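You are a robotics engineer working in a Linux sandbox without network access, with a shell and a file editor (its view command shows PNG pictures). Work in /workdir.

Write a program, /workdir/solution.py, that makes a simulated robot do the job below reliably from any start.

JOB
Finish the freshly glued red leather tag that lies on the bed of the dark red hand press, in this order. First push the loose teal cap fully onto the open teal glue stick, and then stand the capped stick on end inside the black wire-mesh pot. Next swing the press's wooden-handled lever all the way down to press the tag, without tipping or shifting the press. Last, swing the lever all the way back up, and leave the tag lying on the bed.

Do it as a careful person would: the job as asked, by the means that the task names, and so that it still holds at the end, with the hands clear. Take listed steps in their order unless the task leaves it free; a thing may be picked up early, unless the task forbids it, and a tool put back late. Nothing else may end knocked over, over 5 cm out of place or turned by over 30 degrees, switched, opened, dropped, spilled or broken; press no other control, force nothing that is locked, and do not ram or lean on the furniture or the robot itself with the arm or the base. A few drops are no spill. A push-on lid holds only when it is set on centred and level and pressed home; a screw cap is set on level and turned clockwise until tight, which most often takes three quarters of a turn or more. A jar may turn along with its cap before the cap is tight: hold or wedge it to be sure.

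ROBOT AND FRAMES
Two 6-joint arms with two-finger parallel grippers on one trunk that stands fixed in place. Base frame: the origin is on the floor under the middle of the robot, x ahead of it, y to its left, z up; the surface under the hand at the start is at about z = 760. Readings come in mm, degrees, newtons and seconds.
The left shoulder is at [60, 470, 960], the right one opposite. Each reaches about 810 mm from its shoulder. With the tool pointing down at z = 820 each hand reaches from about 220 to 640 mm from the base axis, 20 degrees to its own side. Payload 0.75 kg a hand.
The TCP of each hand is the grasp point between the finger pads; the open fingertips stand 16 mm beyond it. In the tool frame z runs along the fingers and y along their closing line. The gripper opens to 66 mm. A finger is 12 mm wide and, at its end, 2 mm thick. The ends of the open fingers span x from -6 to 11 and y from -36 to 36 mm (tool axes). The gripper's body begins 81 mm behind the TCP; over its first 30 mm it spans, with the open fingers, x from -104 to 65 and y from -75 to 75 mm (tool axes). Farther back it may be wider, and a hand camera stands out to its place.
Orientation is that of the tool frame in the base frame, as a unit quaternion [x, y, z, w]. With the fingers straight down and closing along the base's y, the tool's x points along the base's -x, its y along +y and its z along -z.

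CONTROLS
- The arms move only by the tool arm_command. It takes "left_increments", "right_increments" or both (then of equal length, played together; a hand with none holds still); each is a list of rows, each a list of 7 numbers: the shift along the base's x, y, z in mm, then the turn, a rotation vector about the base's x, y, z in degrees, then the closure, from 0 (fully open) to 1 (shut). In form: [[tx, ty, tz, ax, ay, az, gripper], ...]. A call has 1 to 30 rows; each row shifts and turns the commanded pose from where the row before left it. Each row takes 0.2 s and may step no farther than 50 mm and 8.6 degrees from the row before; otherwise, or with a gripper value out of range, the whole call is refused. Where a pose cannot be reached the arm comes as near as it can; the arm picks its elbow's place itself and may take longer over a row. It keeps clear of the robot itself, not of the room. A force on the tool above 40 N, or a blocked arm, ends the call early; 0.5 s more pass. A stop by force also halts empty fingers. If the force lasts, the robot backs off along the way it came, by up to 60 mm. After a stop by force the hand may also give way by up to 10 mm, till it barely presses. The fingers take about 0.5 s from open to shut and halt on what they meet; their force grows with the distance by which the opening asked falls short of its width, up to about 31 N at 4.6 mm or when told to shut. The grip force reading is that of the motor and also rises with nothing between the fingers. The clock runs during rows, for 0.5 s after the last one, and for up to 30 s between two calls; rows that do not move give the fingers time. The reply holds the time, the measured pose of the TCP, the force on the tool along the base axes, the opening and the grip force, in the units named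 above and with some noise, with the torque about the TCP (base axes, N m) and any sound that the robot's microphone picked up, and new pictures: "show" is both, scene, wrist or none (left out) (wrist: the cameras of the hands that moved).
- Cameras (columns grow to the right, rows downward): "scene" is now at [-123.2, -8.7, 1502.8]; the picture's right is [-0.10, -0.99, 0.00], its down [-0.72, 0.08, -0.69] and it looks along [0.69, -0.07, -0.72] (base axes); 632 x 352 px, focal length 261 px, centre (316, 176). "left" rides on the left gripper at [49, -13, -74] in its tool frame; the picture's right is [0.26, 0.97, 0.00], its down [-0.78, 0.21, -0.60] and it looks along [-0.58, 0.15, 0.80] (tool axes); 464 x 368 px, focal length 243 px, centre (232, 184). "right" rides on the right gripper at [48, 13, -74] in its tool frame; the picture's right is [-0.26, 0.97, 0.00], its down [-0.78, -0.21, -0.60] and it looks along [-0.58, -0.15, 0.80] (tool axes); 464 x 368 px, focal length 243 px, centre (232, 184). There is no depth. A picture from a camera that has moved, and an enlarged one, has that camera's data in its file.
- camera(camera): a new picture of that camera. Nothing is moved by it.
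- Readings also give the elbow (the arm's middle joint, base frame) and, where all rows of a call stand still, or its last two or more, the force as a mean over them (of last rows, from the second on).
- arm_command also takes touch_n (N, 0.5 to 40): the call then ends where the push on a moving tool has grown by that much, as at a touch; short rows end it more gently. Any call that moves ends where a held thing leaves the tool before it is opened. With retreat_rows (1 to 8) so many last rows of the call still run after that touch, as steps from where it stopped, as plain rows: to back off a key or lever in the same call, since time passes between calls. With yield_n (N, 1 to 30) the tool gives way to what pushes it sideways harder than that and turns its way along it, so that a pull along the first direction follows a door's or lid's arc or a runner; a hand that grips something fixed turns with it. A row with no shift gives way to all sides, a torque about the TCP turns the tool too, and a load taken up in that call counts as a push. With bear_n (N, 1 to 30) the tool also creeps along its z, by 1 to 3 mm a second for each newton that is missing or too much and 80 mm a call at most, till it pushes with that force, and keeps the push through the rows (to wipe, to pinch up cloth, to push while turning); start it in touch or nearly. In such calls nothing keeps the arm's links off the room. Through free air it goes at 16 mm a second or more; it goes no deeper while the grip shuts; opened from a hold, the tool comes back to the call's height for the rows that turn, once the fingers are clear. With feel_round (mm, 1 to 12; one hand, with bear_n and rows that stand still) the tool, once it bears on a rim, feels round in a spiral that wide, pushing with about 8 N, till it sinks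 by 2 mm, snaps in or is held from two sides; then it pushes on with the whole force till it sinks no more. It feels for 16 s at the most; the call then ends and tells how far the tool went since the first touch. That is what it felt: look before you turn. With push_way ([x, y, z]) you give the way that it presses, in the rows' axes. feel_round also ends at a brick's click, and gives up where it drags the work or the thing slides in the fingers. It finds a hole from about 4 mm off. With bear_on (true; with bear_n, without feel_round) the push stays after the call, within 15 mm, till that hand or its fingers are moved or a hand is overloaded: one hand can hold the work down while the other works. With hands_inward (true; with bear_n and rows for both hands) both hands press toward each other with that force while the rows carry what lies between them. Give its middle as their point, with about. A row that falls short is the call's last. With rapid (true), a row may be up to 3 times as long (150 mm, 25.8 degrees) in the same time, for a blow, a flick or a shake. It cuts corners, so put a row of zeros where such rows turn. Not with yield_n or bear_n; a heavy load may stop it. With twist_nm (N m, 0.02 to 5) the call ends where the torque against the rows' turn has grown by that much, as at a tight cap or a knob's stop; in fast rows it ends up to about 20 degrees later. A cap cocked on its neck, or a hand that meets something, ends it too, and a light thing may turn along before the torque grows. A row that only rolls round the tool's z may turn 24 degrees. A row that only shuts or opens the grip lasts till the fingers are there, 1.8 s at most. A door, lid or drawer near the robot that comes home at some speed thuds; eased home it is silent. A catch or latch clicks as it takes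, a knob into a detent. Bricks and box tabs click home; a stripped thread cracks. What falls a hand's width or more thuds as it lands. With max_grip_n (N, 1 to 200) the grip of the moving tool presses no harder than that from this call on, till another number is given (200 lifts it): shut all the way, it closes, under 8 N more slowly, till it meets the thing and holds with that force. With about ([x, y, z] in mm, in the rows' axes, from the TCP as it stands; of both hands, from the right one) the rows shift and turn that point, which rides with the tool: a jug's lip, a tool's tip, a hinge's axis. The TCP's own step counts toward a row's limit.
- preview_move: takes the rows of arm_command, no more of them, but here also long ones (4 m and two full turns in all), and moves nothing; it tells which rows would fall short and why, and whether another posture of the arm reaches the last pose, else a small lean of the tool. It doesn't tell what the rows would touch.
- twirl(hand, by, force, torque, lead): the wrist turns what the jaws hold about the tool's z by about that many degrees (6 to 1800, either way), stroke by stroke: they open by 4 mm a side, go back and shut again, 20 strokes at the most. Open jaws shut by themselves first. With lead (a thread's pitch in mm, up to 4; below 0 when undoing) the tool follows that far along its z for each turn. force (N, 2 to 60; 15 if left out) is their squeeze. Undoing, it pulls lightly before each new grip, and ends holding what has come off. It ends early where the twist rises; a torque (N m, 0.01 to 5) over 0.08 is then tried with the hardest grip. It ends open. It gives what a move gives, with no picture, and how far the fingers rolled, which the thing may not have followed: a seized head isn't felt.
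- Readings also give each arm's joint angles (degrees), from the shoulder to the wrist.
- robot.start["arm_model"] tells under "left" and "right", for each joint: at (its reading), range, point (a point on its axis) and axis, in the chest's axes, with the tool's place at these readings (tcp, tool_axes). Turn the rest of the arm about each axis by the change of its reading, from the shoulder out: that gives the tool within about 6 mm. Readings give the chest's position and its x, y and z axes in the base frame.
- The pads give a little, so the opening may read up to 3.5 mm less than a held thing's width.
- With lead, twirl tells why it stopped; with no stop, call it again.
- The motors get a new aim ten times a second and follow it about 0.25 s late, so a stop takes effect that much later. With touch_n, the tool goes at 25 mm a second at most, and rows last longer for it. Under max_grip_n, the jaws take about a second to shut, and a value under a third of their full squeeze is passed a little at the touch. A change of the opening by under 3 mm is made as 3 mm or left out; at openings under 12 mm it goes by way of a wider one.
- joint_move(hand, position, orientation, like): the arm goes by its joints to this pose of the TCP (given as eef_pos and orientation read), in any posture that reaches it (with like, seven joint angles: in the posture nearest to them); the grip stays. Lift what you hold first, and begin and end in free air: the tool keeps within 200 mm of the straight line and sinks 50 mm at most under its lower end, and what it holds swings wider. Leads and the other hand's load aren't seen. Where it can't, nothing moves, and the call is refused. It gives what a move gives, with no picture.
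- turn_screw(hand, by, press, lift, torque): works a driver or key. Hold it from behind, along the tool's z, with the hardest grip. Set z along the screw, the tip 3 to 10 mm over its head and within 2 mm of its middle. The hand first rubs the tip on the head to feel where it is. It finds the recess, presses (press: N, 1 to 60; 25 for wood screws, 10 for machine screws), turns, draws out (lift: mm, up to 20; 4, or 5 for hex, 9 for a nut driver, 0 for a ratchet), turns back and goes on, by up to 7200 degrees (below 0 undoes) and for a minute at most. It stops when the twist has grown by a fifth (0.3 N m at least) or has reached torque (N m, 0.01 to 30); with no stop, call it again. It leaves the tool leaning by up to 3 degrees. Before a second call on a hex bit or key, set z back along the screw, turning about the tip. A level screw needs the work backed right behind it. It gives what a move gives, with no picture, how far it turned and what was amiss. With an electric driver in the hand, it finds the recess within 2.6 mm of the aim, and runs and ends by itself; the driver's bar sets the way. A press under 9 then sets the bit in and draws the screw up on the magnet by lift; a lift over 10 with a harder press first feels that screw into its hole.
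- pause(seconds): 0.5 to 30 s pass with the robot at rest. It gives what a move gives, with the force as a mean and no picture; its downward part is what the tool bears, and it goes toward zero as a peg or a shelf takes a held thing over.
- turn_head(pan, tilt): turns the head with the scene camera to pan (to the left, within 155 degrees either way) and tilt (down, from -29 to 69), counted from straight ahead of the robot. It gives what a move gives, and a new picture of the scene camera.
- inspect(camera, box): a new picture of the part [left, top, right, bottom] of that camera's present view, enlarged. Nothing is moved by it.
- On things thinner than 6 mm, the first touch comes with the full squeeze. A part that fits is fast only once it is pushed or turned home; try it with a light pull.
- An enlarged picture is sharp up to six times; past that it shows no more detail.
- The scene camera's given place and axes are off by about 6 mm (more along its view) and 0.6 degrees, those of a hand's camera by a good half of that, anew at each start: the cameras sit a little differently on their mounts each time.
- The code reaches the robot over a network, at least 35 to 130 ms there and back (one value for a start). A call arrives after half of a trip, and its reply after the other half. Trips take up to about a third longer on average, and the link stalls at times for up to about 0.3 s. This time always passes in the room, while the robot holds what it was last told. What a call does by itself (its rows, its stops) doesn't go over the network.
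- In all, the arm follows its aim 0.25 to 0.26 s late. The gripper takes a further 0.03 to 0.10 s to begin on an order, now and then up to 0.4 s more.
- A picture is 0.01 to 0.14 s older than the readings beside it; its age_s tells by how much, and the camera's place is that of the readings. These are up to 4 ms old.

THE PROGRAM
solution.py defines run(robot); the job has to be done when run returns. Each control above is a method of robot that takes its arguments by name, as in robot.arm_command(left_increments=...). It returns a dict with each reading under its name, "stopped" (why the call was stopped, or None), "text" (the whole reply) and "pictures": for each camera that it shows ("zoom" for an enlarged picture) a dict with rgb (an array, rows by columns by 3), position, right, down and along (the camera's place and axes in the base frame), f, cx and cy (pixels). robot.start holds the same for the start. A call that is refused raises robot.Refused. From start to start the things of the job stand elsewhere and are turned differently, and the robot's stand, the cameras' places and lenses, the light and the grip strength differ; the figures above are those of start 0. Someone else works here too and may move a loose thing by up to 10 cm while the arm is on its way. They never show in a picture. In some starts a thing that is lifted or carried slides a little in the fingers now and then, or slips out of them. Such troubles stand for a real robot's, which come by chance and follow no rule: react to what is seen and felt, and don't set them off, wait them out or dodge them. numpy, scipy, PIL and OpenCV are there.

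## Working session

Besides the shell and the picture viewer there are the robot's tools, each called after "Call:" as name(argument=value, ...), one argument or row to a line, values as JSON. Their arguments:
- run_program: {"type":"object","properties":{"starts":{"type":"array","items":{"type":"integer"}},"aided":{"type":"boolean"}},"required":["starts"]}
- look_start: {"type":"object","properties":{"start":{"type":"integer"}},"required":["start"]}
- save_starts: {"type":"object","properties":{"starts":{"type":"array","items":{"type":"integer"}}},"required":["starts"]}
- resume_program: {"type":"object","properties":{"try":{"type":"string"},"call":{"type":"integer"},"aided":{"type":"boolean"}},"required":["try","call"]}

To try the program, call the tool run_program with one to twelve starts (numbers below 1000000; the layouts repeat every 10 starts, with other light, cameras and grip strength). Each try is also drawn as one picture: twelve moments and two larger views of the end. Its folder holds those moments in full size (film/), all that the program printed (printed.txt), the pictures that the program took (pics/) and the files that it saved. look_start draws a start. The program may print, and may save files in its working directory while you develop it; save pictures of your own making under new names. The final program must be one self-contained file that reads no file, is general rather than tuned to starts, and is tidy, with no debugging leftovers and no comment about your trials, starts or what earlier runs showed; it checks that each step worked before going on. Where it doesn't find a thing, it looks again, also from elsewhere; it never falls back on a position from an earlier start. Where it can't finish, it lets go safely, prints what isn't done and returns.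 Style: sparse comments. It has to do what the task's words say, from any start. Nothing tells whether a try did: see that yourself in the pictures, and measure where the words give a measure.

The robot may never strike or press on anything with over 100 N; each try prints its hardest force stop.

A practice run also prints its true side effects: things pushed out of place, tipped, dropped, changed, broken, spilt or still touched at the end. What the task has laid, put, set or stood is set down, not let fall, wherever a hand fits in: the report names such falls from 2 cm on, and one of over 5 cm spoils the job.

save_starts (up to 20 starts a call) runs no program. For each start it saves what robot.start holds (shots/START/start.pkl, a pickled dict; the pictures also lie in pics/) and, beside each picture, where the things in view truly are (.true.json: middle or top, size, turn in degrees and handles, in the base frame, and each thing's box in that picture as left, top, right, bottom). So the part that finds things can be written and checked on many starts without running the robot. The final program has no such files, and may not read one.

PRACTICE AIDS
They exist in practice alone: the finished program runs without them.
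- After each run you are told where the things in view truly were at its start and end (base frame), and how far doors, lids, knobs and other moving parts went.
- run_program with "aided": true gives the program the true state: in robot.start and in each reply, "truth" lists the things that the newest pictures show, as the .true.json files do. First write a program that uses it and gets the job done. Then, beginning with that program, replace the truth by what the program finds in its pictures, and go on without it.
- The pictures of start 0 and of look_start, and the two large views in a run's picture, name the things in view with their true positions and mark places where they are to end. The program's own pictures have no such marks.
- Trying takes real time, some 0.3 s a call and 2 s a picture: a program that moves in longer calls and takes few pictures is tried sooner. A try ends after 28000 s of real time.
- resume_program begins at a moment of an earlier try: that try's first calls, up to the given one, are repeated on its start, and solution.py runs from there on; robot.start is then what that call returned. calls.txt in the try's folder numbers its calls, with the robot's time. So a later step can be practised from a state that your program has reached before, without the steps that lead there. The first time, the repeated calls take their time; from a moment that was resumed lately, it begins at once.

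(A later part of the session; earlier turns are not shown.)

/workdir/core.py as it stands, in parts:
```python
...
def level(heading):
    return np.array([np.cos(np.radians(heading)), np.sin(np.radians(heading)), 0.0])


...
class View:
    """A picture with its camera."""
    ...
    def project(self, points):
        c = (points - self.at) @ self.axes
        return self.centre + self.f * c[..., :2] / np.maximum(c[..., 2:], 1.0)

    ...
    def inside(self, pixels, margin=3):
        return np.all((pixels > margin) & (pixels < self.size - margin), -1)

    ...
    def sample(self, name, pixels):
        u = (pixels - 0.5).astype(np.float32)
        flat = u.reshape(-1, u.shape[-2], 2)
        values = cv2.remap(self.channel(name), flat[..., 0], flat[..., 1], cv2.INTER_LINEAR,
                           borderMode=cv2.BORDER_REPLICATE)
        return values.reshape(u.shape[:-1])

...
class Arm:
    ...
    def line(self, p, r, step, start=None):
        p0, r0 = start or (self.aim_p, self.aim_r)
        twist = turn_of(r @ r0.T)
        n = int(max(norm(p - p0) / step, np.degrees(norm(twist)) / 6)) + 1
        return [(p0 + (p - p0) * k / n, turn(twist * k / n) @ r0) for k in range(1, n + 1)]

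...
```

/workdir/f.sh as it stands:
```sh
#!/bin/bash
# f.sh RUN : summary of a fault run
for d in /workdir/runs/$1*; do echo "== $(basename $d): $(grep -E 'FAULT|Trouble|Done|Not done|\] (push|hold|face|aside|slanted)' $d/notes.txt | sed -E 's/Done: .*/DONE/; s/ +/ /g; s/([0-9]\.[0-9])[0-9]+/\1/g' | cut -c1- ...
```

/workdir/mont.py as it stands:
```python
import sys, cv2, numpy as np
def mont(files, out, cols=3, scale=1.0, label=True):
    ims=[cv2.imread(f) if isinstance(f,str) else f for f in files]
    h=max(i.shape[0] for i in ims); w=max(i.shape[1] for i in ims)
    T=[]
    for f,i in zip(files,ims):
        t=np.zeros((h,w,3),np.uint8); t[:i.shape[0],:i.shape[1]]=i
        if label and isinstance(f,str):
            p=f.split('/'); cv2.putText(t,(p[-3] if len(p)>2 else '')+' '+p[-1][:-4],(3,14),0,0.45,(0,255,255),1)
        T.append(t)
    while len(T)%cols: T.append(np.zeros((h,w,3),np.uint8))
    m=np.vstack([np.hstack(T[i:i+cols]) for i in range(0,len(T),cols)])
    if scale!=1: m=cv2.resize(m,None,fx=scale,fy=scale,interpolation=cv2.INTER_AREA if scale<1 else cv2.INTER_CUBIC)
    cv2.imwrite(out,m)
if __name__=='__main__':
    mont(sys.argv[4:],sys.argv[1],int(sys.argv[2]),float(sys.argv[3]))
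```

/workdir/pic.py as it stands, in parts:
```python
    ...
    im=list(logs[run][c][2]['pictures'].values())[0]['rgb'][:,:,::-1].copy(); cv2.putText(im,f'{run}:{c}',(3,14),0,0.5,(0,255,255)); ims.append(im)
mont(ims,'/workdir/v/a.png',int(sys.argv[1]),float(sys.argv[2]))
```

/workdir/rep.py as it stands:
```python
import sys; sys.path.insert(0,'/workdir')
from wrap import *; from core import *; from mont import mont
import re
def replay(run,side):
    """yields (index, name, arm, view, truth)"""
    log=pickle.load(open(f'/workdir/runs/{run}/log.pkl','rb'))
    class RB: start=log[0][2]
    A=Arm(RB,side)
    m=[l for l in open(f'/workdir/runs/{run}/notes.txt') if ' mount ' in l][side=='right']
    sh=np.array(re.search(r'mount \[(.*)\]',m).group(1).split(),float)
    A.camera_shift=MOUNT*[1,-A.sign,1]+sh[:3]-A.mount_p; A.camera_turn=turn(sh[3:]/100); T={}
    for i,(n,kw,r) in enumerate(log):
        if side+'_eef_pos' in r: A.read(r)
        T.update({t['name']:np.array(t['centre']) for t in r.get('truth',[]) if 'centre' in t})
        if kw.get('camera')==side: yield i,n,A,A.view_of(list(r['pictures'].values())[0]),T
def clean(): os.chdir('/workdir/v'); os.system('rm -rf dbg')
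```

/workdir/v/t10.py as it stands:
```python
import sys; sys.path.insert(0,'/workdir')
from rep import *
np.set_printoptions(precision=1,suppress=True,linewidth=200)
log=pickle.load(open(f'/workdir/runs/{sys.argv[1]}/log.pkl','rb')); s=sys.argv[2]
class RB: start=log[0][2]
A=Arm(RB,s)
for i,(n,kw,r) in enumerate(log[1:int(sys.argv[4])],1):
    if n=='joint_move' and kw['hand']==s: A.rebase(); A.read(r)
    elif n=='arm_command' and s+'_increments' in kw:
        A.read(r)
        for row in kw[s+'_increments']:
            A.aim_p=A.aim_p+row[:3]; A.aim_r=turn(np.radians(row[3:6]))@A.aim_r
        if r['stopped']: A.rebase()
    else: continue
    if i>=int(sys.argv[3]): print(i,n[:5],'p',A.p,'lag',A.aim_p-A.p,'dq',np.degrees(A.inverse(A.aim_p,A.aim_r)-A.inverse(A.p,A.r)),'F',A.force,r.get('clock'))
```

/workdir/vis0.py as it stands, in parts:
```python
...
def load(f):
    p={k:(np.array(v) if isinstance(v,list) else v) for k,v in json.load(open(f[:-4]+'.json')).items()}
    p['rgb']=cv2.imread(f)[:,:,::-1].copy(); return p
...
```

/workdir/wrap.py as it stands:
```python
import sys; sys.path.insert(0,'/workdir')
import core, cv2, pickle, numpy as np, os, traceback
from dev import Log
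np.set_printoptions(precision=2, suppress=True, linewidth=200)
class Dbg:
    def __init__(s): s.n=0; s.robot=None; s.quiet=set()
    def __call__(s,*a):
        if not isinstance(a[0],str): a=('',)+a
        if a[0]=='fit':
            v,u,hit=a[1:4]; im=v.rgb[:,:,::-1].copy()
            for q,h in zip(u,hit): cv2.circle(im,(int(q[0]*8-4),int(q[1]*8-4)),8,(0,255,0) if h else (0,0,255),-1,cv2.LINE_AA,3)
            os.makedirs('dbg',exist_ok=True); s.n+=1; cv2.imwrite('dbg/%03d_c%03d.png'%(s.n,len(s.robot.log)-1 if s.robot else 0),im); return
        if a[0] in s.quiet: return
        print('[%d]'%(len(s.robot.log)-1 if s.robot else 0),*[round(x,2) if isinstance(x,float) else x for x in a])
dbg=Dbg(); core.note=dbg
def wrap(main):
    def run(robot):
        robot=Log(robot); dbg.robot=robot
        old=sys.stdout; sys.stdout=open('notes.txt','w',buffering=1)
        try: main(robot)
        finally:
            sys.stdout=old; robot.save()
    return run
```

Call:
run_program(
  starts=[210,215,220,221,223,226],
)

```text
start 210: the program ran to its end; ended at 327 s after 270 calls; force stops 0; side effects: none; picture: runs/038_start210/film.png
truly, at the start (base frame, mm): glue stick middle [470.0, -64.0, 797.0], turned 147.0 degrees; tool pot middle [571.0, -29.0, 809.0], turned 40.0 degrees; press lever middle [491.0, 100.0, 902.0], turned to -48.0 degrees (shut -48.0, open 1.0); glue cap middle [430.0, -150.0, 770.0], turned -90.0 degrees; red leather blank middle [498.0, 100.0, 791.0], turned -90.0 degrees; embossing press middle [467.0, 100.0, 792.0], turned -90.0 degrees; torn envelope middle [547.0, -190.0, 782.0], turned -90.0 degrees; purple gem jar middle [542.0, -247.0, 782.0], turned -90.0 degrees
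truly, at the end (base frame, mm): glue stick middle [585.0, -18.0, 801.0], turned 142.0 degrees; tool pot middle [571.0, -31.0, 809.0], turned 40.0 degrees; press lever middle [491.0, 100.0, 902.0], turned to -48.0 degrees (shut -48.0, open 1.0); microfibre cloth middle [387.0, 483.0, 763.0], its own corners [[265.0, 609.0, 763.0], [260.0, 370.0, 764.0], [502.0, 363.0, 763.0], [506.0, 602.0, 763.0]], 100% lying open; eyelet pot lid middle [549.0, -411.0, 788.0], turned -90.0 degrees; gold star snap box middle [557.0, -355.0, 773.0], turned -91.0 degrees
truly, parts that move: press lever turns from -48 (shut) to 1 (open) degrees: -48 at the start, -48 to 0.3 on the way, -48 at the end; teal setter grip slides from 0 (shut) to 40 (open) mm: -0 at the start, -0 to -0 on the way, -0 at the end; red setter grip slides from 0 (shut) to 40 (open) mm: -0 at the start, -0 to -0 on the way, -0 at the end; organiser lid turns from 0 (shut) to 144 (open) degrees: 144.1 at the start, 144.1 to 144.1 on the way, 144.1 at the end

start 215: the program ran to its end; ended at 582 s after 476 calls; force stops 0; side effects: glue stick on the floor; glue stick/cap is still touched; picture: runs/038_start215/film.png
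truly, at the start (base frame, mm): glue stick middle [356.0, 16.0, 797.0], turned -97.0 degrees; tool pot middle [534.0, 11.0, 809.0], turned 151.0 degrees; press lever middle [541.0, 150.0, 902.0], turned to -48.0 degrees (shut -48.0, open 1.0); glue cap middle [480.0, -100.0, 770.0], turned -90.0 degrees; red leather blank middle [548.0, 150.0, 791.0], turned -90.0 degrees; embossing press middle [517.0, 150.0, 792.0], turned -90.0 degrees; torn envelope middle [597.0, -140.0, 782.0], turned -90.0 degrees
truly, at the end (base frame, mm): tool pot middle [534.0, 11.0, 809.0], turned 151.0 degrees; press lever middle [541.0, 150.0, 902.0], turned to -48.0 degrees (shut -48.0, open 1.0); glue cap middle [289.0, 42.0, 791.0], turned -125.0 degrees; embossing press middle [517.0, 150.0, 792.0], turned -90.0 degrees; red leather blank middle [548.0, 150.0, 791.0], turned -90.0 degrees; torn envelope middle [597.0, -140.0, 782.0], turned -90.0 degrees; purple gem jar middle [592.0, -197.0, 782.0], turned -90.0 degrees; topaz gem jar middle [612.0, -197.0, 782.0], turned -90.0 degrees; amber gem jar middle [632.0, -197.0, 782.0], turned -90.0 degrees; leaf charm packet middle [675.0, -139.0, 768.0], turned -90.0 degrees; seed bead bag middle [684.0, -138.0, 788.0], turned -90.0 degrees; mauve gem jar middle [652.0, -197.0, 782.0], turned -90.0 degrees
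truly, parts that move: press lever turns from -48 (shut) to 1 (open) degrees: -48 at the start, -48 to -48 on the way, -48 at the end; teal setter grip slides from 0 (shut) to 40 (open) mm: -0 at the start, -0 to -0 on the way, -0 at the end

start 220: the program ran to its end; ended at 214 s after 197 calls; force stops 0; side effects: none; picture: runs/038_start220/film.png
truly, at the start (base frame, mm): glue stick middle [470.0, -64.0, 797.0], turned 147.0 degrees; tool pot middle [571.0, -29.0, 809.0], turned 40.0 degrees; press lever middle [491.0, 100.0, 902.0], turned to -48.0 degrees (shut -48.0, open 1.0); red leather blank middle [498.0, 100.0, 791.0], turned -90.0 degrees; glue cap middle [430.0, -150.0, 770.0], turned -90.0 degrees; embossing press middle [467.0, 100.0, 792.0], turned -90.0 degrees; torn envelope middle [547.0, -190.0, 782.0], turned -90.0 degrees; purple gem jar middle [542.0, -247.0, 782.0], turned -90.0 degrees; gilding wax lid middle [600.0, 330.0, 778.0], turned -90.0 degrees
truly, at the end (base frame, mm): glue stick middle [589.0, -17.0, 801.0], turned 143.0 degrees; tool pot middle [571.0, -30.0, 809.0], turned 39.0 degrees; press lever middle [491.0, 100.0, 902.0], turned to -48.0 degrees (shut -48.0, open 1.0); microfibre cloth middle [387.0, 483.0, 763.0], its own corners [[265.0, 609.0, 763.0], [260.0, 370.0, 764.0], [502.0, 363.0, 763.0], [506.0, 601.0, 763.0]], 100% lying open; purple gem jar middle [542.0, -247.0, 782.0], turned -90.0 degrees; gold star snap box middle [557.0, -355.0, 773.0], turned -91.0 degrees
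truly, parts that move: press lever turns from -48 (shut) to 1 (open) degrees: -48 at the start, -48 to 0.3 on the way, -48 at the end; teal setter grip slides from 0 (shut) to 40 (open) mm: -0 at the start, -0 to -0 on the way, -0 at the end; red setter grip slides from 0 (shut) to 40 (open) mm: -0 at the start, -0 to -0 on the way, -0 at the end; organiser lid turns from 0 (shut) to 144 (open) degrees: 144.1 at the start, 144.1 to 144.1 on the way, 144.1 at the end

start 221: the program ran to its end; ended at 245 s after 191 calls; force stops 0; side effects: none; picture: runs/038_start221/film.png
truly, at the start (base frame, mm): glue stick middle [336.0, -11.0, 797.0], turned -54.0 degrees; tool pot middle [524.0, -69.0, 809.0], turned -160.0 degrees; press lever middle [491.0, 100.0, 902.0], turned to -48.0 degrees (shut -48.0, open 1.0); glue cap middle [430.0, -150.0, 770.0], turned -90.0 degrees; red leather blank middle [498.0, 100.0, 791.0], turned -90.0 degrees; embossing press middle [467.0, 100.0, 792.0], turned -90.0 degrees; torn envelope middle [547.0, -190.0, 782.0], turned -90.0 degrees; topaz gem jar middle [562.0, -247.0, 782.0], turned -90.0 degrees
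truly, at the end (base frame, mm): glue stick middle [536.0, -59.0, 801.0], turned -73.0 degrees; tool pot middle [524.0, -69.0, 809.0], turned -160.0 degrees; press lever middle [491.0, 100.0, 902.0], turned to -48.0 degrees (shut -48.0, open 1.0); microfibre cloth middle [387.0, 483.0, 763.0], its own corners [[265.0, 609.0, 763.0], [260.0, 370.0, 764.0], [502.0, 363.0, 763.0], [506.0, 602.0, 763.0]], 100% lying open; eyelet pot lid middle [549.0, -411.0, 788.0], turned -90.0 degrees; purple gem jar middle [542.0, -247.0, 782.0], turned -90.0 degrees; gold star snap box middle [557.0, -355.0, 773.0], turned -91.0 degrees; ribbon slide middle [557.0, -302.0, 763.0], turned -90.0 degrees
truly, parts that move: press lever turns from -48 (shut) to 1 (open) degrees: -48 at the start, -48 to 0.3 on the way, -48 at the end; organiser lid turns from 0 (shut) to 144 (open) degrees: 144.1 at the start, 144.1 to 144.1 on the way, 144.1 at the end; red setter grip slides from 0 (shut) to 40 (open) mm: -0 at the start, -0 to -0 on the way, -0 at the end

start 223: the program ran to its end; ended at 210 s after 157 calls; force stops 0; side effects: none; picture: runs/038_start223/film.png
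truly, at the start (base frame, mm): glue stick middle [465.0, -86.0, 797.0], turned 156.0 degrees; tool pot middle [589.0, -89.0, 809.0], turned -29.0 degrees; press lever middle [491.0, 100.0, 902.0], turned to -48.0 degrees (shut -48.0, open 1.0); glue cap middle [430.0, -150.0, 770.0], turned -90.0 degrees; red leather blank middle [498.0, 100.0, 791.0], turned -90.0 degrees; embossing press middle [467.0, 100.0, 792.0], turned -90.0 degrees; torn envelope middle [547.0, -190.0, 782.0], turned -90.0 degrees; purple gem jar middle [542.0, -247.0, 782.0], turned -90.0 degrees; topaz gem jar middle [562.0, -247.0, 782.0], turned -90.0 degrees; amber gem jar middle [582.0, -247.0, 782.0], turned -90.0 degrees; ribbon slide middle [557.0, -302.0, 763.0], turned -90.0 degrees; mauve gem jar middle [602.0, -247.0, 782.0], turned -90.0 degrees; gold star snap box middle [557.0, -355.0, 773.0], turned -91.0 degrees; bead organiser middle [601.0, -300.0, 787.0], turned -90.0 degrees; rose gem jar middle [622.0, -247.0, 782.0], turned -90.0 degrees; seed bead bag middle [634.0, -188.0, 788.0], turned -90.0 degrees
truly, at the end (base frame, mm): glue stick middle [608.0, -78.0, 801.0], turned 149.0 degrees; tool pot middle [589.0, -89.0, 809.0], turned -29.0 degrees; press lever middle [491.0, 100.0, 902.0], turned to -48.0 degrees (shut -48.0, open 1.0); microfibre cloth middle [387.0, 483.0, 763.0], its own corners [[265.0, 609.0, 763.0], [260.0, 370.0, 764.0], [502.0, 363.0, 763.0], [506.0, 602.0, 763.0]], 100% lying open; eyelet pot lid middle [549.0, -411.0, 788.0], turned -90.0 degrees; purple gem jar middle [542.0, -247.0, 782.0], turned -90.0 degrees; gold star snap box middle [557.0, -355.0, 773.0], turned -91.0 degrees; red leather blank middle [498.0, 100.0, 791.0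], turned -90.0 degrees
truly, parts that move: press lever turns from -48 (shut) to 1 (open) degrees: -48 at the start, -48 to 0.3 on the way, -48 at the end; teal setter grip slides from 0 (shut) to 40 (open) mm: -0 at the start, -0 to -0 on the way, -0 at the end; organiser lid turns from 0 (shut) to 144 (open) degrees: 144.1 at the start, 144.1 to 144.1 on the way, 144.1 at the end; red setter grip slides from 0 (shut) to 40 (open) mm: -0 at the start, -0 to -0 on the way, -0 at the end

start 226: the program ran to its end; ended at 207 s after 169 calls; force stops 0; side effects: none; picture: runs/038_start226/film.png
truly, at the start (base frame, mm): glue stick middle [354.0, 52.0, 797.0], turned 40.0 degrees; tool pot middle [507.0, 0.0, 809.0], turned 11.0 degrees; press lever middle [491.0, 150.0, 902.0], turned to -48.0 degrees (shut -48.0, open 1.0); glue cap middle [430.0, -100.0, 770.0], turned -90.0 degrees; red leather blank middle [498.0, 150.0, 791.0], turned -90.0 degrees; embossing press middle [467.0, 150.0, 792.0], turned -90.0 degrees; torn envelope middle [547.0, -140.0, 782.0], turned -90.0 degrees; purple gem jar middle [542.0, -197.0, 782.0], turned -90.0 degrees; topaz gem jar middle [562.0, -197.0, 782.0], turned -90.0 degrees; amber gem jar middle [582.0, -197.0, 782.0], turned -90.0 degrees
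truly, at the end (base frame, mm): glue stick middle [515.0, 14.0, 801.0], turned 35.0 degrees; tool pot middle [507.0, 0.0, 809.0], turned 11.0 degrees; press lever middle [491.0, 150.0, 902.0], turned to -48.0 degrees (shut -48.0, open 1.0); microfibre cloth middle [387.0, 533.0, 763.0], its own corners [[265.0, 659.0, 763.0], [260.0, 420.0, 764.0], [502.0, 413.0, 763.0], [506.0, 651.0, 763.0]], 100% lying open; red leather blank middle [498.0, 150.0, 791.0], turned -90.0 degrees; eyelet pot lid middle [549.0, -361.0, 788.0], turned -90.0 degrees; embossing press middle [467.0, 150.0, 792.0], turned -90.0 degrees; gold star snap box middle [557.0, -305.0, 773.0], turned -91.0 degrees; purple gem jar middle [542.0, -197.0, 782.0], turned -90.0 degrees
truly, parts that move: press lever turns from -48 (shut) to 1 (open) degrees: -48 at the start, -48 to 0.3 on the way, -48 at the end; organiser lid turns from 0 (shut) to 144 (open) degrees: 144.1 at the start, 144.1 to 144.1 on the way, 144.1 at the end
```

```bash
cd /workdir && ./f.sh 038; grep -n "slanted\|Trouble\|stopped\|aside\|survey\|gap\|advance" runs/038_start215/notes.txt | cut -c1-170 | sed -n 1,120p
```

```text
== 038_start210: [8] hold right 12 40.6|[12] face 0.6 28.1|FAULT drop ['drop', 'cap', 2, 0.3, [0, 0, 0, 35, 35, 0]] [434.0, -156.|Trouble: the right arm was stopped.|[36] hold right 12 45.7|[40] face 20.8 25.8|[41] slanted [15.7 40. ] [30, 9, 74, 6, 241, 3, 315, 232, 281, 3, 62, |[61] aside [290. -40. 760.] 60 -38.0 13.4|[84] slanted [63.2 10. ] [9, 6, 3, 0, 3, 6, 9]|[88] slanted [122.1 30. ] [5, 20, 182, 59]|[92] face 0.8 48.3|[92] slanted [122.1 40. ] [42, 42, 92, 94, 230, 5, 55, 55, 55]|[111] aside [ 320. -120. 760.] 0 -38.0 8.0|[136] hold right 12 54.1|[140] face 0.7 29.0|[175] push 12 ['snap']|[185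] hold right 40 44.5|DONE|
== 038_start215: [8] hold right 12 41.8|[12] face 0.6 34.0|[49] push 12 ['snap']|[59] hold left 30 -58.2|FAULT drop ['drop', 'capped stick', 2, 0.3, [0, 0, 0, 30, 10, 0]] [360|Trouble: the left arm was stopped.|[83] slanted [-58.9 10. ] [15, 6, 3, 0, 3, 6, 17]|[86] slanted [-76.6 15. ] [679, 892, 124, 51, 51, 1405, 805, 396, 306]|[103] aside [290. 40. 760.] 60 14.1 16.3|[126] slanted [-61.9 10. ] [9, 6, 3, 0, 3, 6, 9]|[129] slanted [-2. 0.] [59, 162, 55, 55, 55, 395, 101, 99, 99]|[147] aside [290. 40. 760.] 60 0.8 16.3|[171] slanted [-62.1 10. ] [9, 6, 3, 0, 3, 6, 9]|[174] slanted [-2.8 0. ] [56, 167, 55, 55, 55, 399, 104, 103, 103]|[191] aside [290. 40. 760.] 60 0.9 16.3|[214] slanted [-62.1 10. ] [9, 6, 3, 0, 3, 6, 9]|[218] slanted [ -3.0 -22. ] [55, 167, 55, 55, 55, 398, 105, 104, 104]|[237] aside [290. 40. 760.] -60 64.7 16.3|Trouble: the capped stick found nothing to stand on.|[257] aside [290. 40. 760.] -60 64.7 16.3|Trouble: the capped stick found nothing to stand on.|Trouble: not all things of the job are in sight.|[307] aside [290. 40. 760.] -60 64.7 16.3|Trouble: the capped stick found nothing to stand on.|Trouble: not all things of the job are in sight.|[357] aside [290. 40. 760.] -60 64.7 16.3|Trouble: the capped stick found nothing to stand on.|Trouble: not all things of the job are in sight.|[407] aside [290. 40. 760.] -60 64.7 16.2|Trouble: the capped stick found nothing to stand on.|Trouble: not all things of the job are in sight.|[457] aside [290. 40. 760.] -60 64.7 16.3|Trouble: the capped stick found nothing to stand on.|Not done: the cap is not on the glue stick; the glue stick does not st|
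== 038_start220: FAULT shift ['shift', 'cap', 1, 60, -50]|[8] hold right 12 31.5|Trouble: the cap has been moved.|[17] hold right 12 40.5|[21] face 0.6 30.2|[95] push 12 ['snap']|[105] hold right 35 44.5|DONE|
== 038_start221: FAULT shift ['shift', 'stick', 1, -50, 70]|[8] hold right 12 52.3|[12] face 0.4 29.2|Trouble: the open stick is not where it was seen.|[31] aside [350. -80. 760.] 0 12.0 1.1|FAULT shift ['shift', 'pot', 2, -70, 60]|[56] hold right 12 55.4|[60] face 0.4 27.6|[91] push 12 ['snap']|[101] hold right 24 60.0|DONE|
== 038_start223: [8] hold right 12 40.8|[12] face 0.7 28.7|[47] push 12 ['snap']|FAULT shift ['shift', 'stick', 2, 60, 60]|[57] hold right 35 43.6|Trouble: the capped stick is not where it was seen.|[65] hold right 35 43.4|DONE|
== 038_start226: FAULT shift ['shift', 'cap', 1, -25, 20]|FAULT shift ['shift', 'stick', 1, 20, -25]|[8] hold right 12 47.4|[12] face 0.8 31.4|[44] push 12 ['snap']|FAULT shift ['shift', 'stick', 2, 25, 20]|FAULT shift ['shift', 'pot', 2, 25, -20]|[54] hold right 35 58.9|Trouble: the right arm was stopped.|[76] hold right 30 58.7|DONE|
9:[8] survey open stick [ 465.03 -107.43  760.  ] [343.37   7.63 760.  ] [517.37   2.79 760.  ] [581.85 138.72 760.  ]
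28:[29] gap 18.6
41:[48] stopped stopped in row 3 (right hand): it sank and bears again, or is held from two sides; the commanded pose is now the measured one
48:[59] survey capped stick None [345.85   7.78 760.  ] [517.4    2.67 760.  ] [581.81 138.65 760.  ]
64:[72] gap 18.8
68:[78] stopped FAKE: held thing left the tool
69:Trouble: the left arm was stopped.
74:[83] survey capped stick None [341.17  29.64 770.  ] [517.4    2.66 760.  ] [581.82 138.64 760.  ]
75:[83] slanted [-58.96  10.  ] [15, 6, 3, 0, 3, 6, 17]
78:[86] slanted [-76.68  15.  ] [679, 892, 124, 51, 51, 1405, 805, 396, 306]
88:[101] gap 19.2
90:[103] aside [290.  40. 760.] 60 14.17 16.32
94:[108] advance 4.0 3.4 4.8
95:[109] advance 8.0 6.8 5.4
96:[110] advance 12.0 10.8 4.0
97:[111] advance 16.0 15.4 4.9
98:[112] advance 20.0 19.1 3.9
99:[113] advance 24.0 20.0 9.2
100:[114] advance 28.0 20.3 14.2
101:[115] advance 32.0 20.6 20.2
106:[126] survey capped stick None [245.91  33.22 770.  ] [517.38   2.69 760.  ] [581.8  138.59 760.  ]
107:[126] slanted [-61.96  10.  ] [9, 6, 3, 0, 3, 6, 9]
110:[129] slanted [-2.  0.] [59, 162, 55, 55, 55, 395, 101, 99, 99]
119:[145] gap 19.2
121:[147] aside [290.  40. 760.] 60 0.86 16.33
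125:[153] advance 4.0 1.4 3.9
126:[154] advance 8.0 5.2 5.1
127:[155] advance 12.0 9.4 5.9
128:[156] advance 16.0 12.6 4.9
129:[157] advance 20.0 17.1 3.6
130:[158] advance 24.0 17.9 8.5
131:[159] advance 28.0 18.3 12.9
132:[160] advance 32.0 18.8 17.6
137:[171] survey capped stick None [244.44  34.11 770.  ] [517.41   2.72 760.  ] [581.82 138.59 760.  ]
138:[171] slanted [-62.1  10. ] [9, 6, 3, 0, 3, 6, 9]
141:[174] slanted [-2.85  0.  ] [56, 167, 55, 55, 55, 399, 104, 103, 103]
150:[189] gap 19.2
152:[191] aside [290.  40. 760.] 60 0.94 16.31
156:[196] advance 4.0 3.6 5.1
157:[197] advance 8.0 7.7 5.5
158:[198] advance 12.0 11.2 5.2
159:[199] advance 16.0 16.3 5.0
160:[200] advance 20.0 18.8 6.0
161:[201] advance 24.0 19.8 10.7
162:[202] advance 28.0 20.2 15.6
163:[203] advance 32.0 20.5 18.1
168:[214] survey capped stick None [243.71  34.41 770.  ] [517.38   2.71 760.  ] [581.83 138.69 760.  ]
169:[214] slanted [-62.18  10.  ] [9, 6, 3, 0, 3, 6, 9]
173:[218] slanted [ -3.07 -22.  ] [55, 167, 55, 55, 55, 398, 105, 104, 104]
183:[235] gap 19.4
185:[237] aside [290.  40. 760.] -60 64.7 16.3
189:[242] advance 4.0 4.4 5.5
190:[243] advance 8.0 8.2 5.0
191:[244] advance 12.0 12.2 5.4
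192:[245] advance 16.0 17.0 5.6
193:[246] advance 20.0 20.4 6.0
194:[247] advance 24.0 25.1 5.2
195:[248] advance 28.0 28.7 5.7
196:[249] advance 32.0 33.0 5.2
197:[250] advance 36.0 36.8 6.5
198:[251] advance 40.0 41.2 5.7
199:[252] advance 44.0 45.2 7.0
200:[253] advance 48.0 48.7 6.4
201:[254] advance 52.0 52.9 6.4
202:[255] advance 56.0 57.1 6.9
203:[256] advance 60.0 60.9 7.1
204:Trouble: the capped stick found nothing to stand on.
205:[257] aside [290.  40. 760.] -60 64.7 16.3
209:[262] advance 4.0 4.0 5.4
210:[263] advance 8.0 6.6 5.0
211:[264] advance 12.0 10.3 5.5
212:[265] advance 16.0 15.8 5.4
213:[266] advance 20.0 19.6 6.7
214:[267] advance 24.0 24.1 5.7
215:[268] advance 28.0 28.2 5.8
216:[269] advance 32.0 32.4 5.8
217:[270] advance 36.0 36.2 6.2
218:[271] advance 40.0 40.4 6.0
219:[272] advance 44.0 44.0 6.8
220:[273] advance 48.0 48.4 6.7
221:[274] advance 52.0 52.7 6.9
222:[275] advance 56.0 56.4 6.7
223:[276] advance 60.0 60.9 6.8
224:Trouble: the capped stick found nothing to stand on.
229:[280] survey None None None [517.38   2.77 760.  ] [581.78 138.64 760.  ]
231:[283] survey None None None [517.38   2.77 760.  ] [581.78 138.64 760.  ]
233:[286] survey None None None [517.38   2.77 760.  ] [581.78 138.64 760.  ]
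236:[289] survey None None None [517.38   2.77 760.  ] [581.78 138.64 760.  ]
239:[292] survey None None None [517.38   2.77 760.  ] [581.78 138.64 760.  ]
242:[295] survey None None None [517.38   2.77 760.  ] [581.78 138.64 760.  ]
246:[299] survey None None None [517.38   2.77 760.  ] [581.78 138.64 760.  ]
249:[302] survey None None None [517.38   2.77 760.  ] [581.78 138.64 760.  ]
252:[305] survey None None None [517.38   2.77 760.  ] [581.78 138.64 760.  ]
254:Trouble: not all things of the job are in sight.
255:[307] aside [290.  40. 760.] -60 64.7 16.33
259:[312] advance 4.0 4.5 4.1
260:[313] advance 8.0 7.9 5.2
261:[314] advance 12.0 12.4 5.8
262:[315] advance 16.0 16.1 5.6
263:[316] advance 20.0 20.4 5.9
264:[317] advance 24.0 23.5 4.5
265:[318] advance 28.0 28.4 5.8
266:[319] advance 32.0 32.3 6.0
267:[320] advance 36.0 36.6 5.8
268:[321] advance 40.0 41.1 5.2
269:[322] advance 44.0 44.9 6.5
270:[323] advance 48.0 49.1 6.6
271:[324] advance 52.0 53.7 6.4
272:[325] advance 56.0 57.0 6.3
273:[326] advance 60.0 60.8 6.2
274:Trouble: the capped stick found nothing to stand on.
279:[330] survey None None None [517.35   2.8  760.  ] [581.67 138.69 760.  ]
281:[333] survey None None None [517.35   2.8  760.  ] [581.67 138.69 760.  ]
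283:[336] survey None None None [517.35   2.8  760.  ] [581.67 138.69 760.  ]
286:[339] survey None None None [517.35   2.8  760.  ] [581.67 138.69 760.  ]
289:[342] survey None None None [517.35   2.8  760.  ] [581.67 138.69 760.  ]
292:[345] survey None None None [517.35   2.8  760.  ] [581.67 138.69 760.  ]
296:[349] survey None None None [517.35   2.8  760.  ] [581.67 138.69 760.  ]
299:[352] survey None None None [517.35   2.8  760.  ] [581.67 138.69 760.  ]
302:[355] survey None None None [517.35   2.8  760.  ] [581.67 138.69 760.  ]
```

View /workdir/runs/038_start215/film.png

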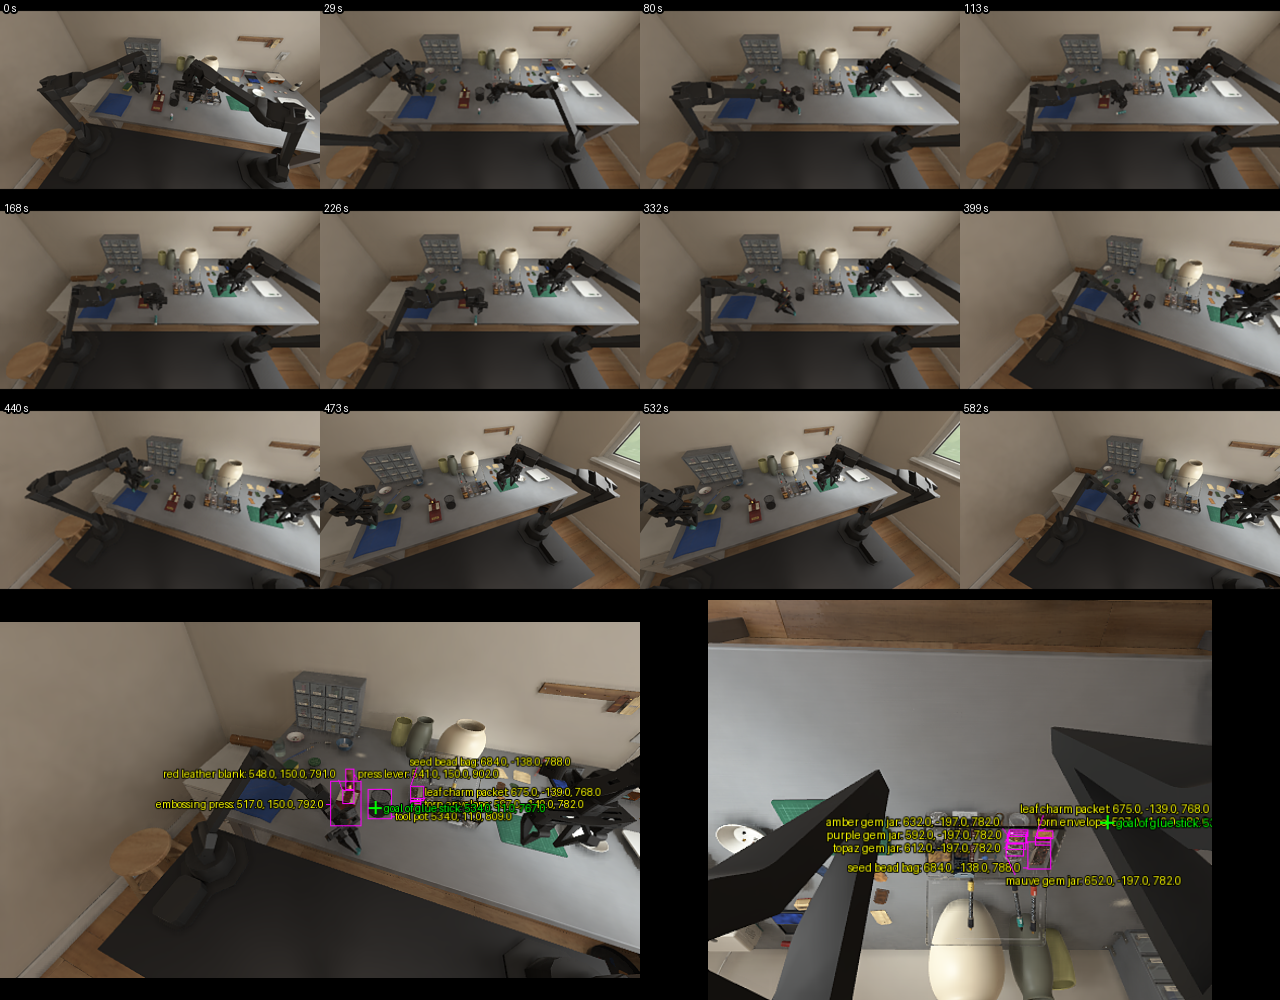

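```bash
cd /workdir && grep -n "stopped" -B6 -A6 runs/038_start226/notes.txt | cut -c1-190 | tail -30; cat > v/t12.py <<'E'
import sys; sys.path.insert(0,'/workdir')
from rep import *
import cv2
out=[]
for run in sys.argv[1:]:
    log=pickle.load(open(f'/workdir/runs/{run}/log.pkl','rb'))
    for n,kw,r in log[1:]:
        if n=='inspect' and kw['camera']=='scene': break
    v=View(r['pictures']['zoom'])
    X,Y=np.meshgrid(np.arange(700,150,-1.),np.arange(350,-350,-1.),indexing='ij')
    u=v.project(np.stack([X,Y,X*0+760],-1)).astype(np.float32)
    im=cv2.remap(v.rgb,u[...,0],u[...,1],cv2.INTER_LINEAR)
    for x in range(200,700,50): cv2.line(im,(0,700-x),(20,700-x),(255,255,0)); cv2.putText(im,str(x),(22,704-x),0,0.4,(255,255,0))
    for y in range(-300,301,100): cv2.putText(im,str(y),(340-y,545),0,0.4,(255,255,0))
    out.append(im)
cv2.imwrite('/workdir/v/a.png',np.hstack(out)[...,::-1])
E
python3 v/t12.py 038_start215 038_start220
```

```text
37-[32] twist [ 2.72  0.1  -0.51]
38-[36] rel 81.63 [-1.19 -1.23] 1.89 0.89 0.98 [ 0.   -0.01] -1.7
39-[36] twist [ 2.73  0.1  -0.51]
40-[40] rel 80.03 [-0.54  0.52] 1.83 0.88 0.98 [0.06 0.06] 0.5
41-[40] twist [ 2.74  0.02 -0.51]
42-[42] rel 68.21 [-0.55  0.59] 2.75 0.88 1.0 [-0.05 -0.09] -1.1
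43:[43] stopped stopped in row 3 (right hand): it sank and bears again, or is held from two sides; the commanded pose is now the measured one
44-[44] rel 58.39 [-0.44 -0.67] 0.34 0.91 0.96 [3.32 6.84] 9.34
45-[44] push 12 ['snap']
46-[50] route 0 None 34.02
47-[53] press [557.17 141.92 751.2 ] [-0.72  0.17  0.5 ] 47.68 0.82 1.0 1.0
48-[53] pot [504.55  -9.37 764.05] [1.   1.   0.94]
49-[54] identify [('capped stick', 0.98, 1), ('capped stick', 0.23, 0)]
--
63-[67] track capped stick [359.67  46.48 760.32] [ 0.03 -0.04] [0.97 1.   0.86 0.8  1.   1.   0.83]
64-[67] twist [ 2.19  0.51 -0.13]
65-[67] grasp 0 [ 0.5  -0.83  1.07]
66-[68] gap 19.4
67-[70] track capped stick [360.95  46.12 790.29] [-1.22  1.72] [0.97 1.   0.86 1.   0.64 1.   0.65]
68-[70] route 0 None 48.88
69:[71] stopped stopped in row 5 (right hand): the held thing left the tool; the commanded pose is now the measured one
70:Trouble: the right arm was stopped.
71-[72] route 0 None 130.96
72-[75] press [556.69 141.8  751.72] [-0.73  0.2   0.49] 47.62 0.8 1.0 0.94
73-[75] pot [504.84  -9.39 763.72] [1.   1.   0.94]
74-[76] identify [('capped stick', 1.0, 1), ('capped stick', 0.29, 0)]
75-[76] survey capped stick None [359.01  21.97 760.  ] [508.62  -8.48 760.  ] [549.11 140.25 760.  ]
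76-[76] hold right 30 58.7
```

View /workdir/v/a.png

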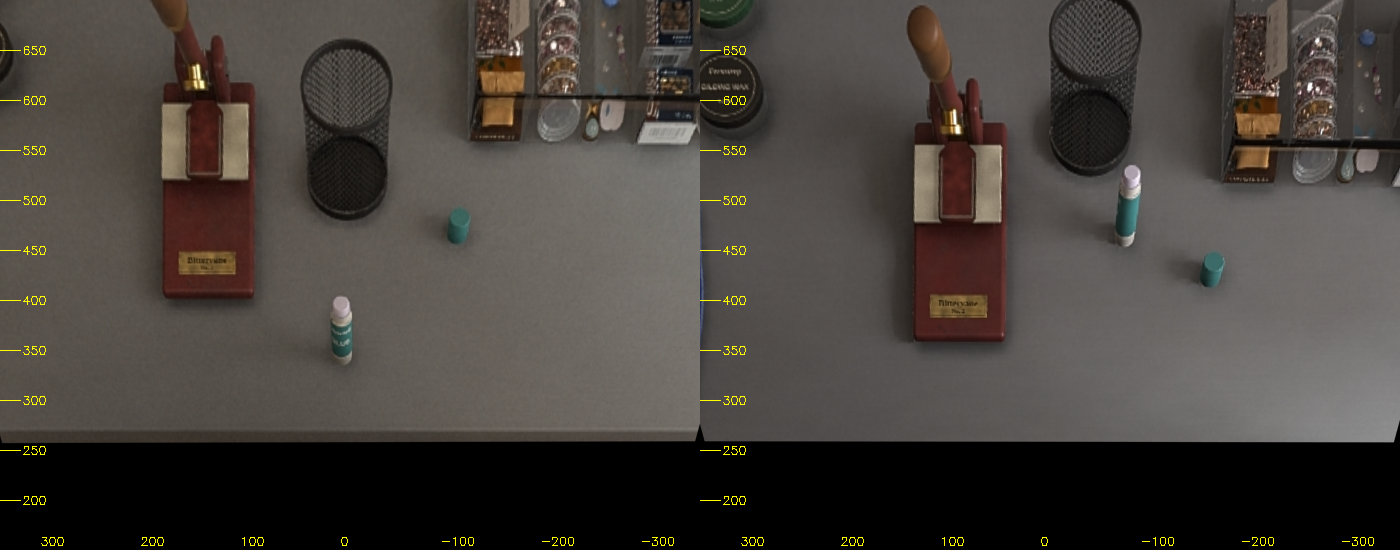

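```bash
cd /workdir && python3 v/t10.py 038_start226 right 66 73; python3 - <<'E'
import pickle,numpy as np
log=pickle.load(open('/workdir/runs/038_start226/log.pkl','rb'))
for i in (69,71,72):
    n,kw,r=log[i]; print(i,n,{k:(len(v) if isinstance(v,list) else v) for k,v in kw.items()}); print(r['text'][:900])
print(np.round(log[71][1]['right_increments'],1))
E
cat pic.py; python3 pic.py 3 1 038_start226:70 038_start226:75 038_start226:76
```

```text
66 arm_c p [356.2  41.5 848.2] lag [-2.7  1.  -8.2] dq [ 0.2  0.9 -0.2  0.7 -0.1 -0.7] F [2.9 3.6 4.4] 75.0
68 arm_c p [355.2  42.7 848.1] lag [-1.7 -0.2 -8.1] dq [ 0.2  0.9 -0.4 -1.   0.5  1.3] F [4.  6.1 4.5] 76.5
69 arm_c p [356.7  42.7 878.3] lag [ 0.5  4.6 18.3] dq [ 0.3 -1.5 -0.5 -0.4  0.1  0.8] F [-1.6 -2.2 -9.5] 78.3
71 arm_c p [368.5  -2.7 943.9] lag [0. 0. 0.] dq [0. 0. 0. 0. 0. 0.] F [4.7 7.  1.5] 80.5
72 arm_c p [367.9  -3.1 998. ] lag [-0.7  0.8 17.5] dq [ 0.1 -1.5 -0.3  0.  -0.1 -0.2] F [-0.9 -1.2 -9.7] 82.9
69 arm_command {'right_increments': 6}
clock: 78.3
left_eef_pos: [259.5, 331.2, 1100.6]
left_orientation: [0.175, 0.985, -0.004, -0.005]
left_wrist_force: [-0.5, -0.7, 0.4]
left_moment: [0.04, 0.02, -0.02]
left_finger_gap: 65.9
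left_grasp_force: 0.0
left_joint angles: [34.4, -21.2, 0.0, 103.7, 0.6, 98.0, 14.3]
left_elbow: [16.0, 500.0, 1261.0]
right_eef_pos: [356.7, 42.7, 878.3]
right_orientation: [-0.474, 0.825, 0.168, 0.256]
right_wrist_force: [-1.6, -2.2, -9.5]
right_moment: [0.26, -0.13, -0.03]
right_finger_gap: 19.4
right_grasp_force: 19.6
right_joint angles: [59.2, 32.4, 0.0, 85.6, 5.1, 26.6, -4.5]
right_elbow: [168.0, -289.0, 1181.1]
right joints allow a turn about the tool's z of: [180.0, -170.0]
chest position: [-0.0, 0.1, 960.1]
chest axes: [[1.0, 0.0, 0.0], [0.0, 1.0, 0.0], [0.0, 0.0, 1.0]]
head pan, tilt: [-0.1, 50.0]
71 arm_command {'right_increments': 7}
clock: 80.5
left_eef_pos: [259.5, 331.2, 1100.6]
left_orientation: [0.175, 0.985, -0.004, -0.005]
left_wrist_force: [0.6, -0.6, 0.0]
left_moment: [0.04, 0.0, 0.03]
left_finger_gap: 65.9
left_grasp_force: 0.0
left_joint angles: [34.4, -21.2, 0.0, 103.7, 0.6, 98.0, 14.3]
left_elbow: [16.0, 500.0, 1261.0]
right_eef_pos: [368.5, -2.7, 943.9]
right_orientation: [-0.392, 0.865, 0.153, 0.273]
right_wrist_force: [4.7, 7.0, 1.5]
right_moment: [-0.24, 0.23, 0.0]
right_finger_gap: 0.0
right_grasp_force: 13.7
right_joint angles: [57.3, 21.2, 0.0, 91.1, -4.0, 31.5, 11.2]
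right_elbow: [148.1, -332.0, 1217.9]
right joints allow a turn about the tool's z of: [160.0, -180.0]
chest position: [-0.0, 0.1, 960.1]
chest axes: [[1.0, 0.0, 0.0], [0.0, 1.0, 0.0], [0.0, 0.0, 1.0]]
head pan, tilt: [-0.1, 50.0]
stopped in row 5 (right hand): the held thing left the tool; the commanded pose is now the measured one
72 arm_command {'right_increments': 9}
clock: 82.9
left_eef_pos: [259.5, 331.2, 1100.6]
left_orientation: [0.175, 0.985, -0.004, -0.005]
left_wrist_force: [0.2, 0.9, 0.2]
left_moment: [0.02, 0.02, 0.02]
left_finger_gap: 65.9
left_grasp_force: 0.2
left_joint angles: [34.4, -21.2, 0.0, 103.7, 0.6, 98.0, 14.3]
left_elbow: [16.0, 500.0, 1261.0]
right_eef_pos: [367.9, -3.1, 998.0]
right_orientation: [-0.393, 0.867, 0.15, 0.266]
right_wrist_force: [-0.9, -1.2, -9.7]
right_moment: [0.24, -0.18, -0.01]
right_finger_gap: 0.0
right_grasp_force: 14.5
right_joint angles: [57.3, 18.3, 0.0, 84.3, -3.1, 41.9, 10.2]
right_elbow: [140.9, -342.9, 1226.0]
right joints allow a turn about the tool's z of: [160.0, -180.0]
chest position: [-0.0, 0.1, 960.1]
chest axes: [[1.0, 0.0, 0.0], [0.0, 1.0, 0.0], [0.0, 0.0, 1.0]]
head pan, tilt: [-0.1, 50.0]
[[  2.1 -13.1  13.1   0.1   0.3  -2.7   1. ]
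 [  2.1 -13.1  13.1   0.1   0.3  -2.7   1. ]
 [  2.1 -13.1  13.1   0.1   0.3  -2.7   1. ]
 [  2.1 -13.1  13.1   0.1   0.3  -2.7   1. ]
 [  2.1 -13.1  13.1   0.1   0.3  -2.7   1. ]
 [  2.1 -13.1  13.1   0.1   0.3  -2.7   1. ]
 [  0.    0.    0.    0.    0.    0.    1. ]]
import sys,pickle,cv2
from mont import mont
# pic.py cols scale run:call ...
ims=[];logs={}
for a in sys.argv[3:]:
    run,c=a.split(':'); 
    if run not in logs: logs[run]=pickle.load(open(f'/workdir/runs/{run}/log.pkl','rb'))
    c=int(c)
    while not logs[run][c][2].get('pictures'): c+=1
    im=list(logs[run][c][2]['pictures'].values())[0]['rgb'][:,:,::-1].copy(); cv2.putText(im,f'{run}:{c}',(3,14),0,0.5,(0,255,255)); ims.append(im)
mont(ims,'/workdir/v/a.png',int(sys.argv[1]),float(sys.argv[2]))
```

View /workdir/v/a.png

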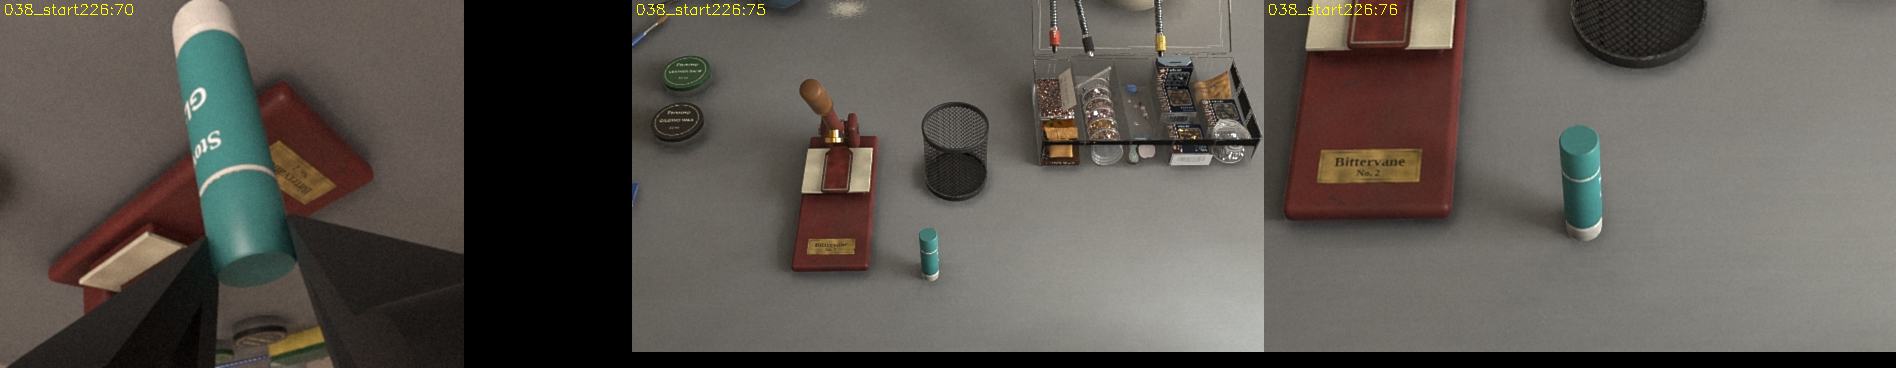

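```bash
cd /workdir && cat > v/t13.py <<'E'
import sys; sys.path.insert(0,'/workdir')
from rep import *
np.set_printoptions(precision=0,suppress=True,linewidth=200)
def clutter(view, spot):
    rings = view.project(np.array([[spot + radius * level(a) for a in range(0, 360, 10)] for radius in range(0, 61, 6)]))
    return np.abs(np.diff(view.sample('dark', rings), axis=0)).max() if view.inside(rings,0).all() else 99
for run in sys.argv[1:]:
    log=pickle.load(open(f'/workdir/runs/{run}/log.pkl','rb'))
    for n,kw,r in log[1:]:
        if n=='inspect' and kw['camera']=='scene': break
    v=View(r['pictures']['zoom']); print(run)
    for x in range(440,310,-30): print(x,' '.join('%3d'%clutter(v,np.array([x,y,760.])) for y in range(280,-281,-40)))
E
python3 v/t13.py 038_start215 038_start220 038_start221 038_start223 035_start107 035_start104
```

```text
038_start215
440   4  27  53  63  60  66  92  93  74  44  37  23   3   3   4
410   4  25  50  59  64  55  51  66  43  37  45   9   4   3   4
380   4  13  57  42  55  41  53  77  55   3   4   3   3   4   3
350   3   4  34  44  44  30  59  59  60   4   3   3   3   4   3
320  27  28  27  28  25  23  63  44  57  27  26  26  25  23  27
038_start220
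440   5   3  15  98 148 127  95  31  61  60  55  63  56   4   2
410   8   3  16  53  57  68  53  27  50  60  49  70  39   3   2
380   6   2  14  65  69  60  69  31   2   6  33  81  37   2   2
350   3   3  18  36  57  55  56  30   2   2   2   6   2   2   2
320   3   2   6  40  40  40  42  15   2   2   2   2   3   3   2
038_start221
440   2  13  71 113 114 112  94  89  95  82  64  59  17   3   3
410   2  12  40  63  59  52  56  38  36  42  53  44  18   3   3
380   2   9  35  50  76  73  70  54  70  46  42  26   8   2   4
350   2   2  34  60  59  47  93  57  71   2   8   6   2   2   3
320  99  99  99  99  99  99  99  99  99  99  99  99  99  99  99
038_start223
440   2   5  44 155 117  98 115  31  57  55  67  71  45   2   2
410   2   2  42  58  89  91  65  27  49  44  50  64  35   3   2
380   3   2  43  68  65  72  65  28   2   4  56  58   8   2   2
350   2   2  24  47  76  66  69  20   3   2   3   4   2   1   2
320  99  99  99  99  99  99  99  99  99  99  99  99  99  99  99
035_start107
440  76  96 103 116  27   6   4  29  63  43   7   3   4   5   4
410  48  58  70  53  51   6   6  42  48  35   8   3   4   4   4
380  49  67  57  61  50   6   4  49  45  56  32   4   4   5   3
350  52  78  55  58  18   6   4  48  58  66  41   4   4   3   4
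320  99  99  99  99  99  99  99  99  99  99  99  99  99  99  99
035_start104
440  38   5   4  20 101 114 124 113  91  88  61  45  52  60   4
410  36   5   5  25  45  56  60  65  35  85  76  60  59  36   3
380  33   5   5  29  50  60  72  51  32  59  59  75  33  44   3
350  35   5   4  18  46  54  57  52  37  69  50  46   5   3   3
320  39   5   3   6  38  47  43  45   8  40  73   5   4   3   3
```

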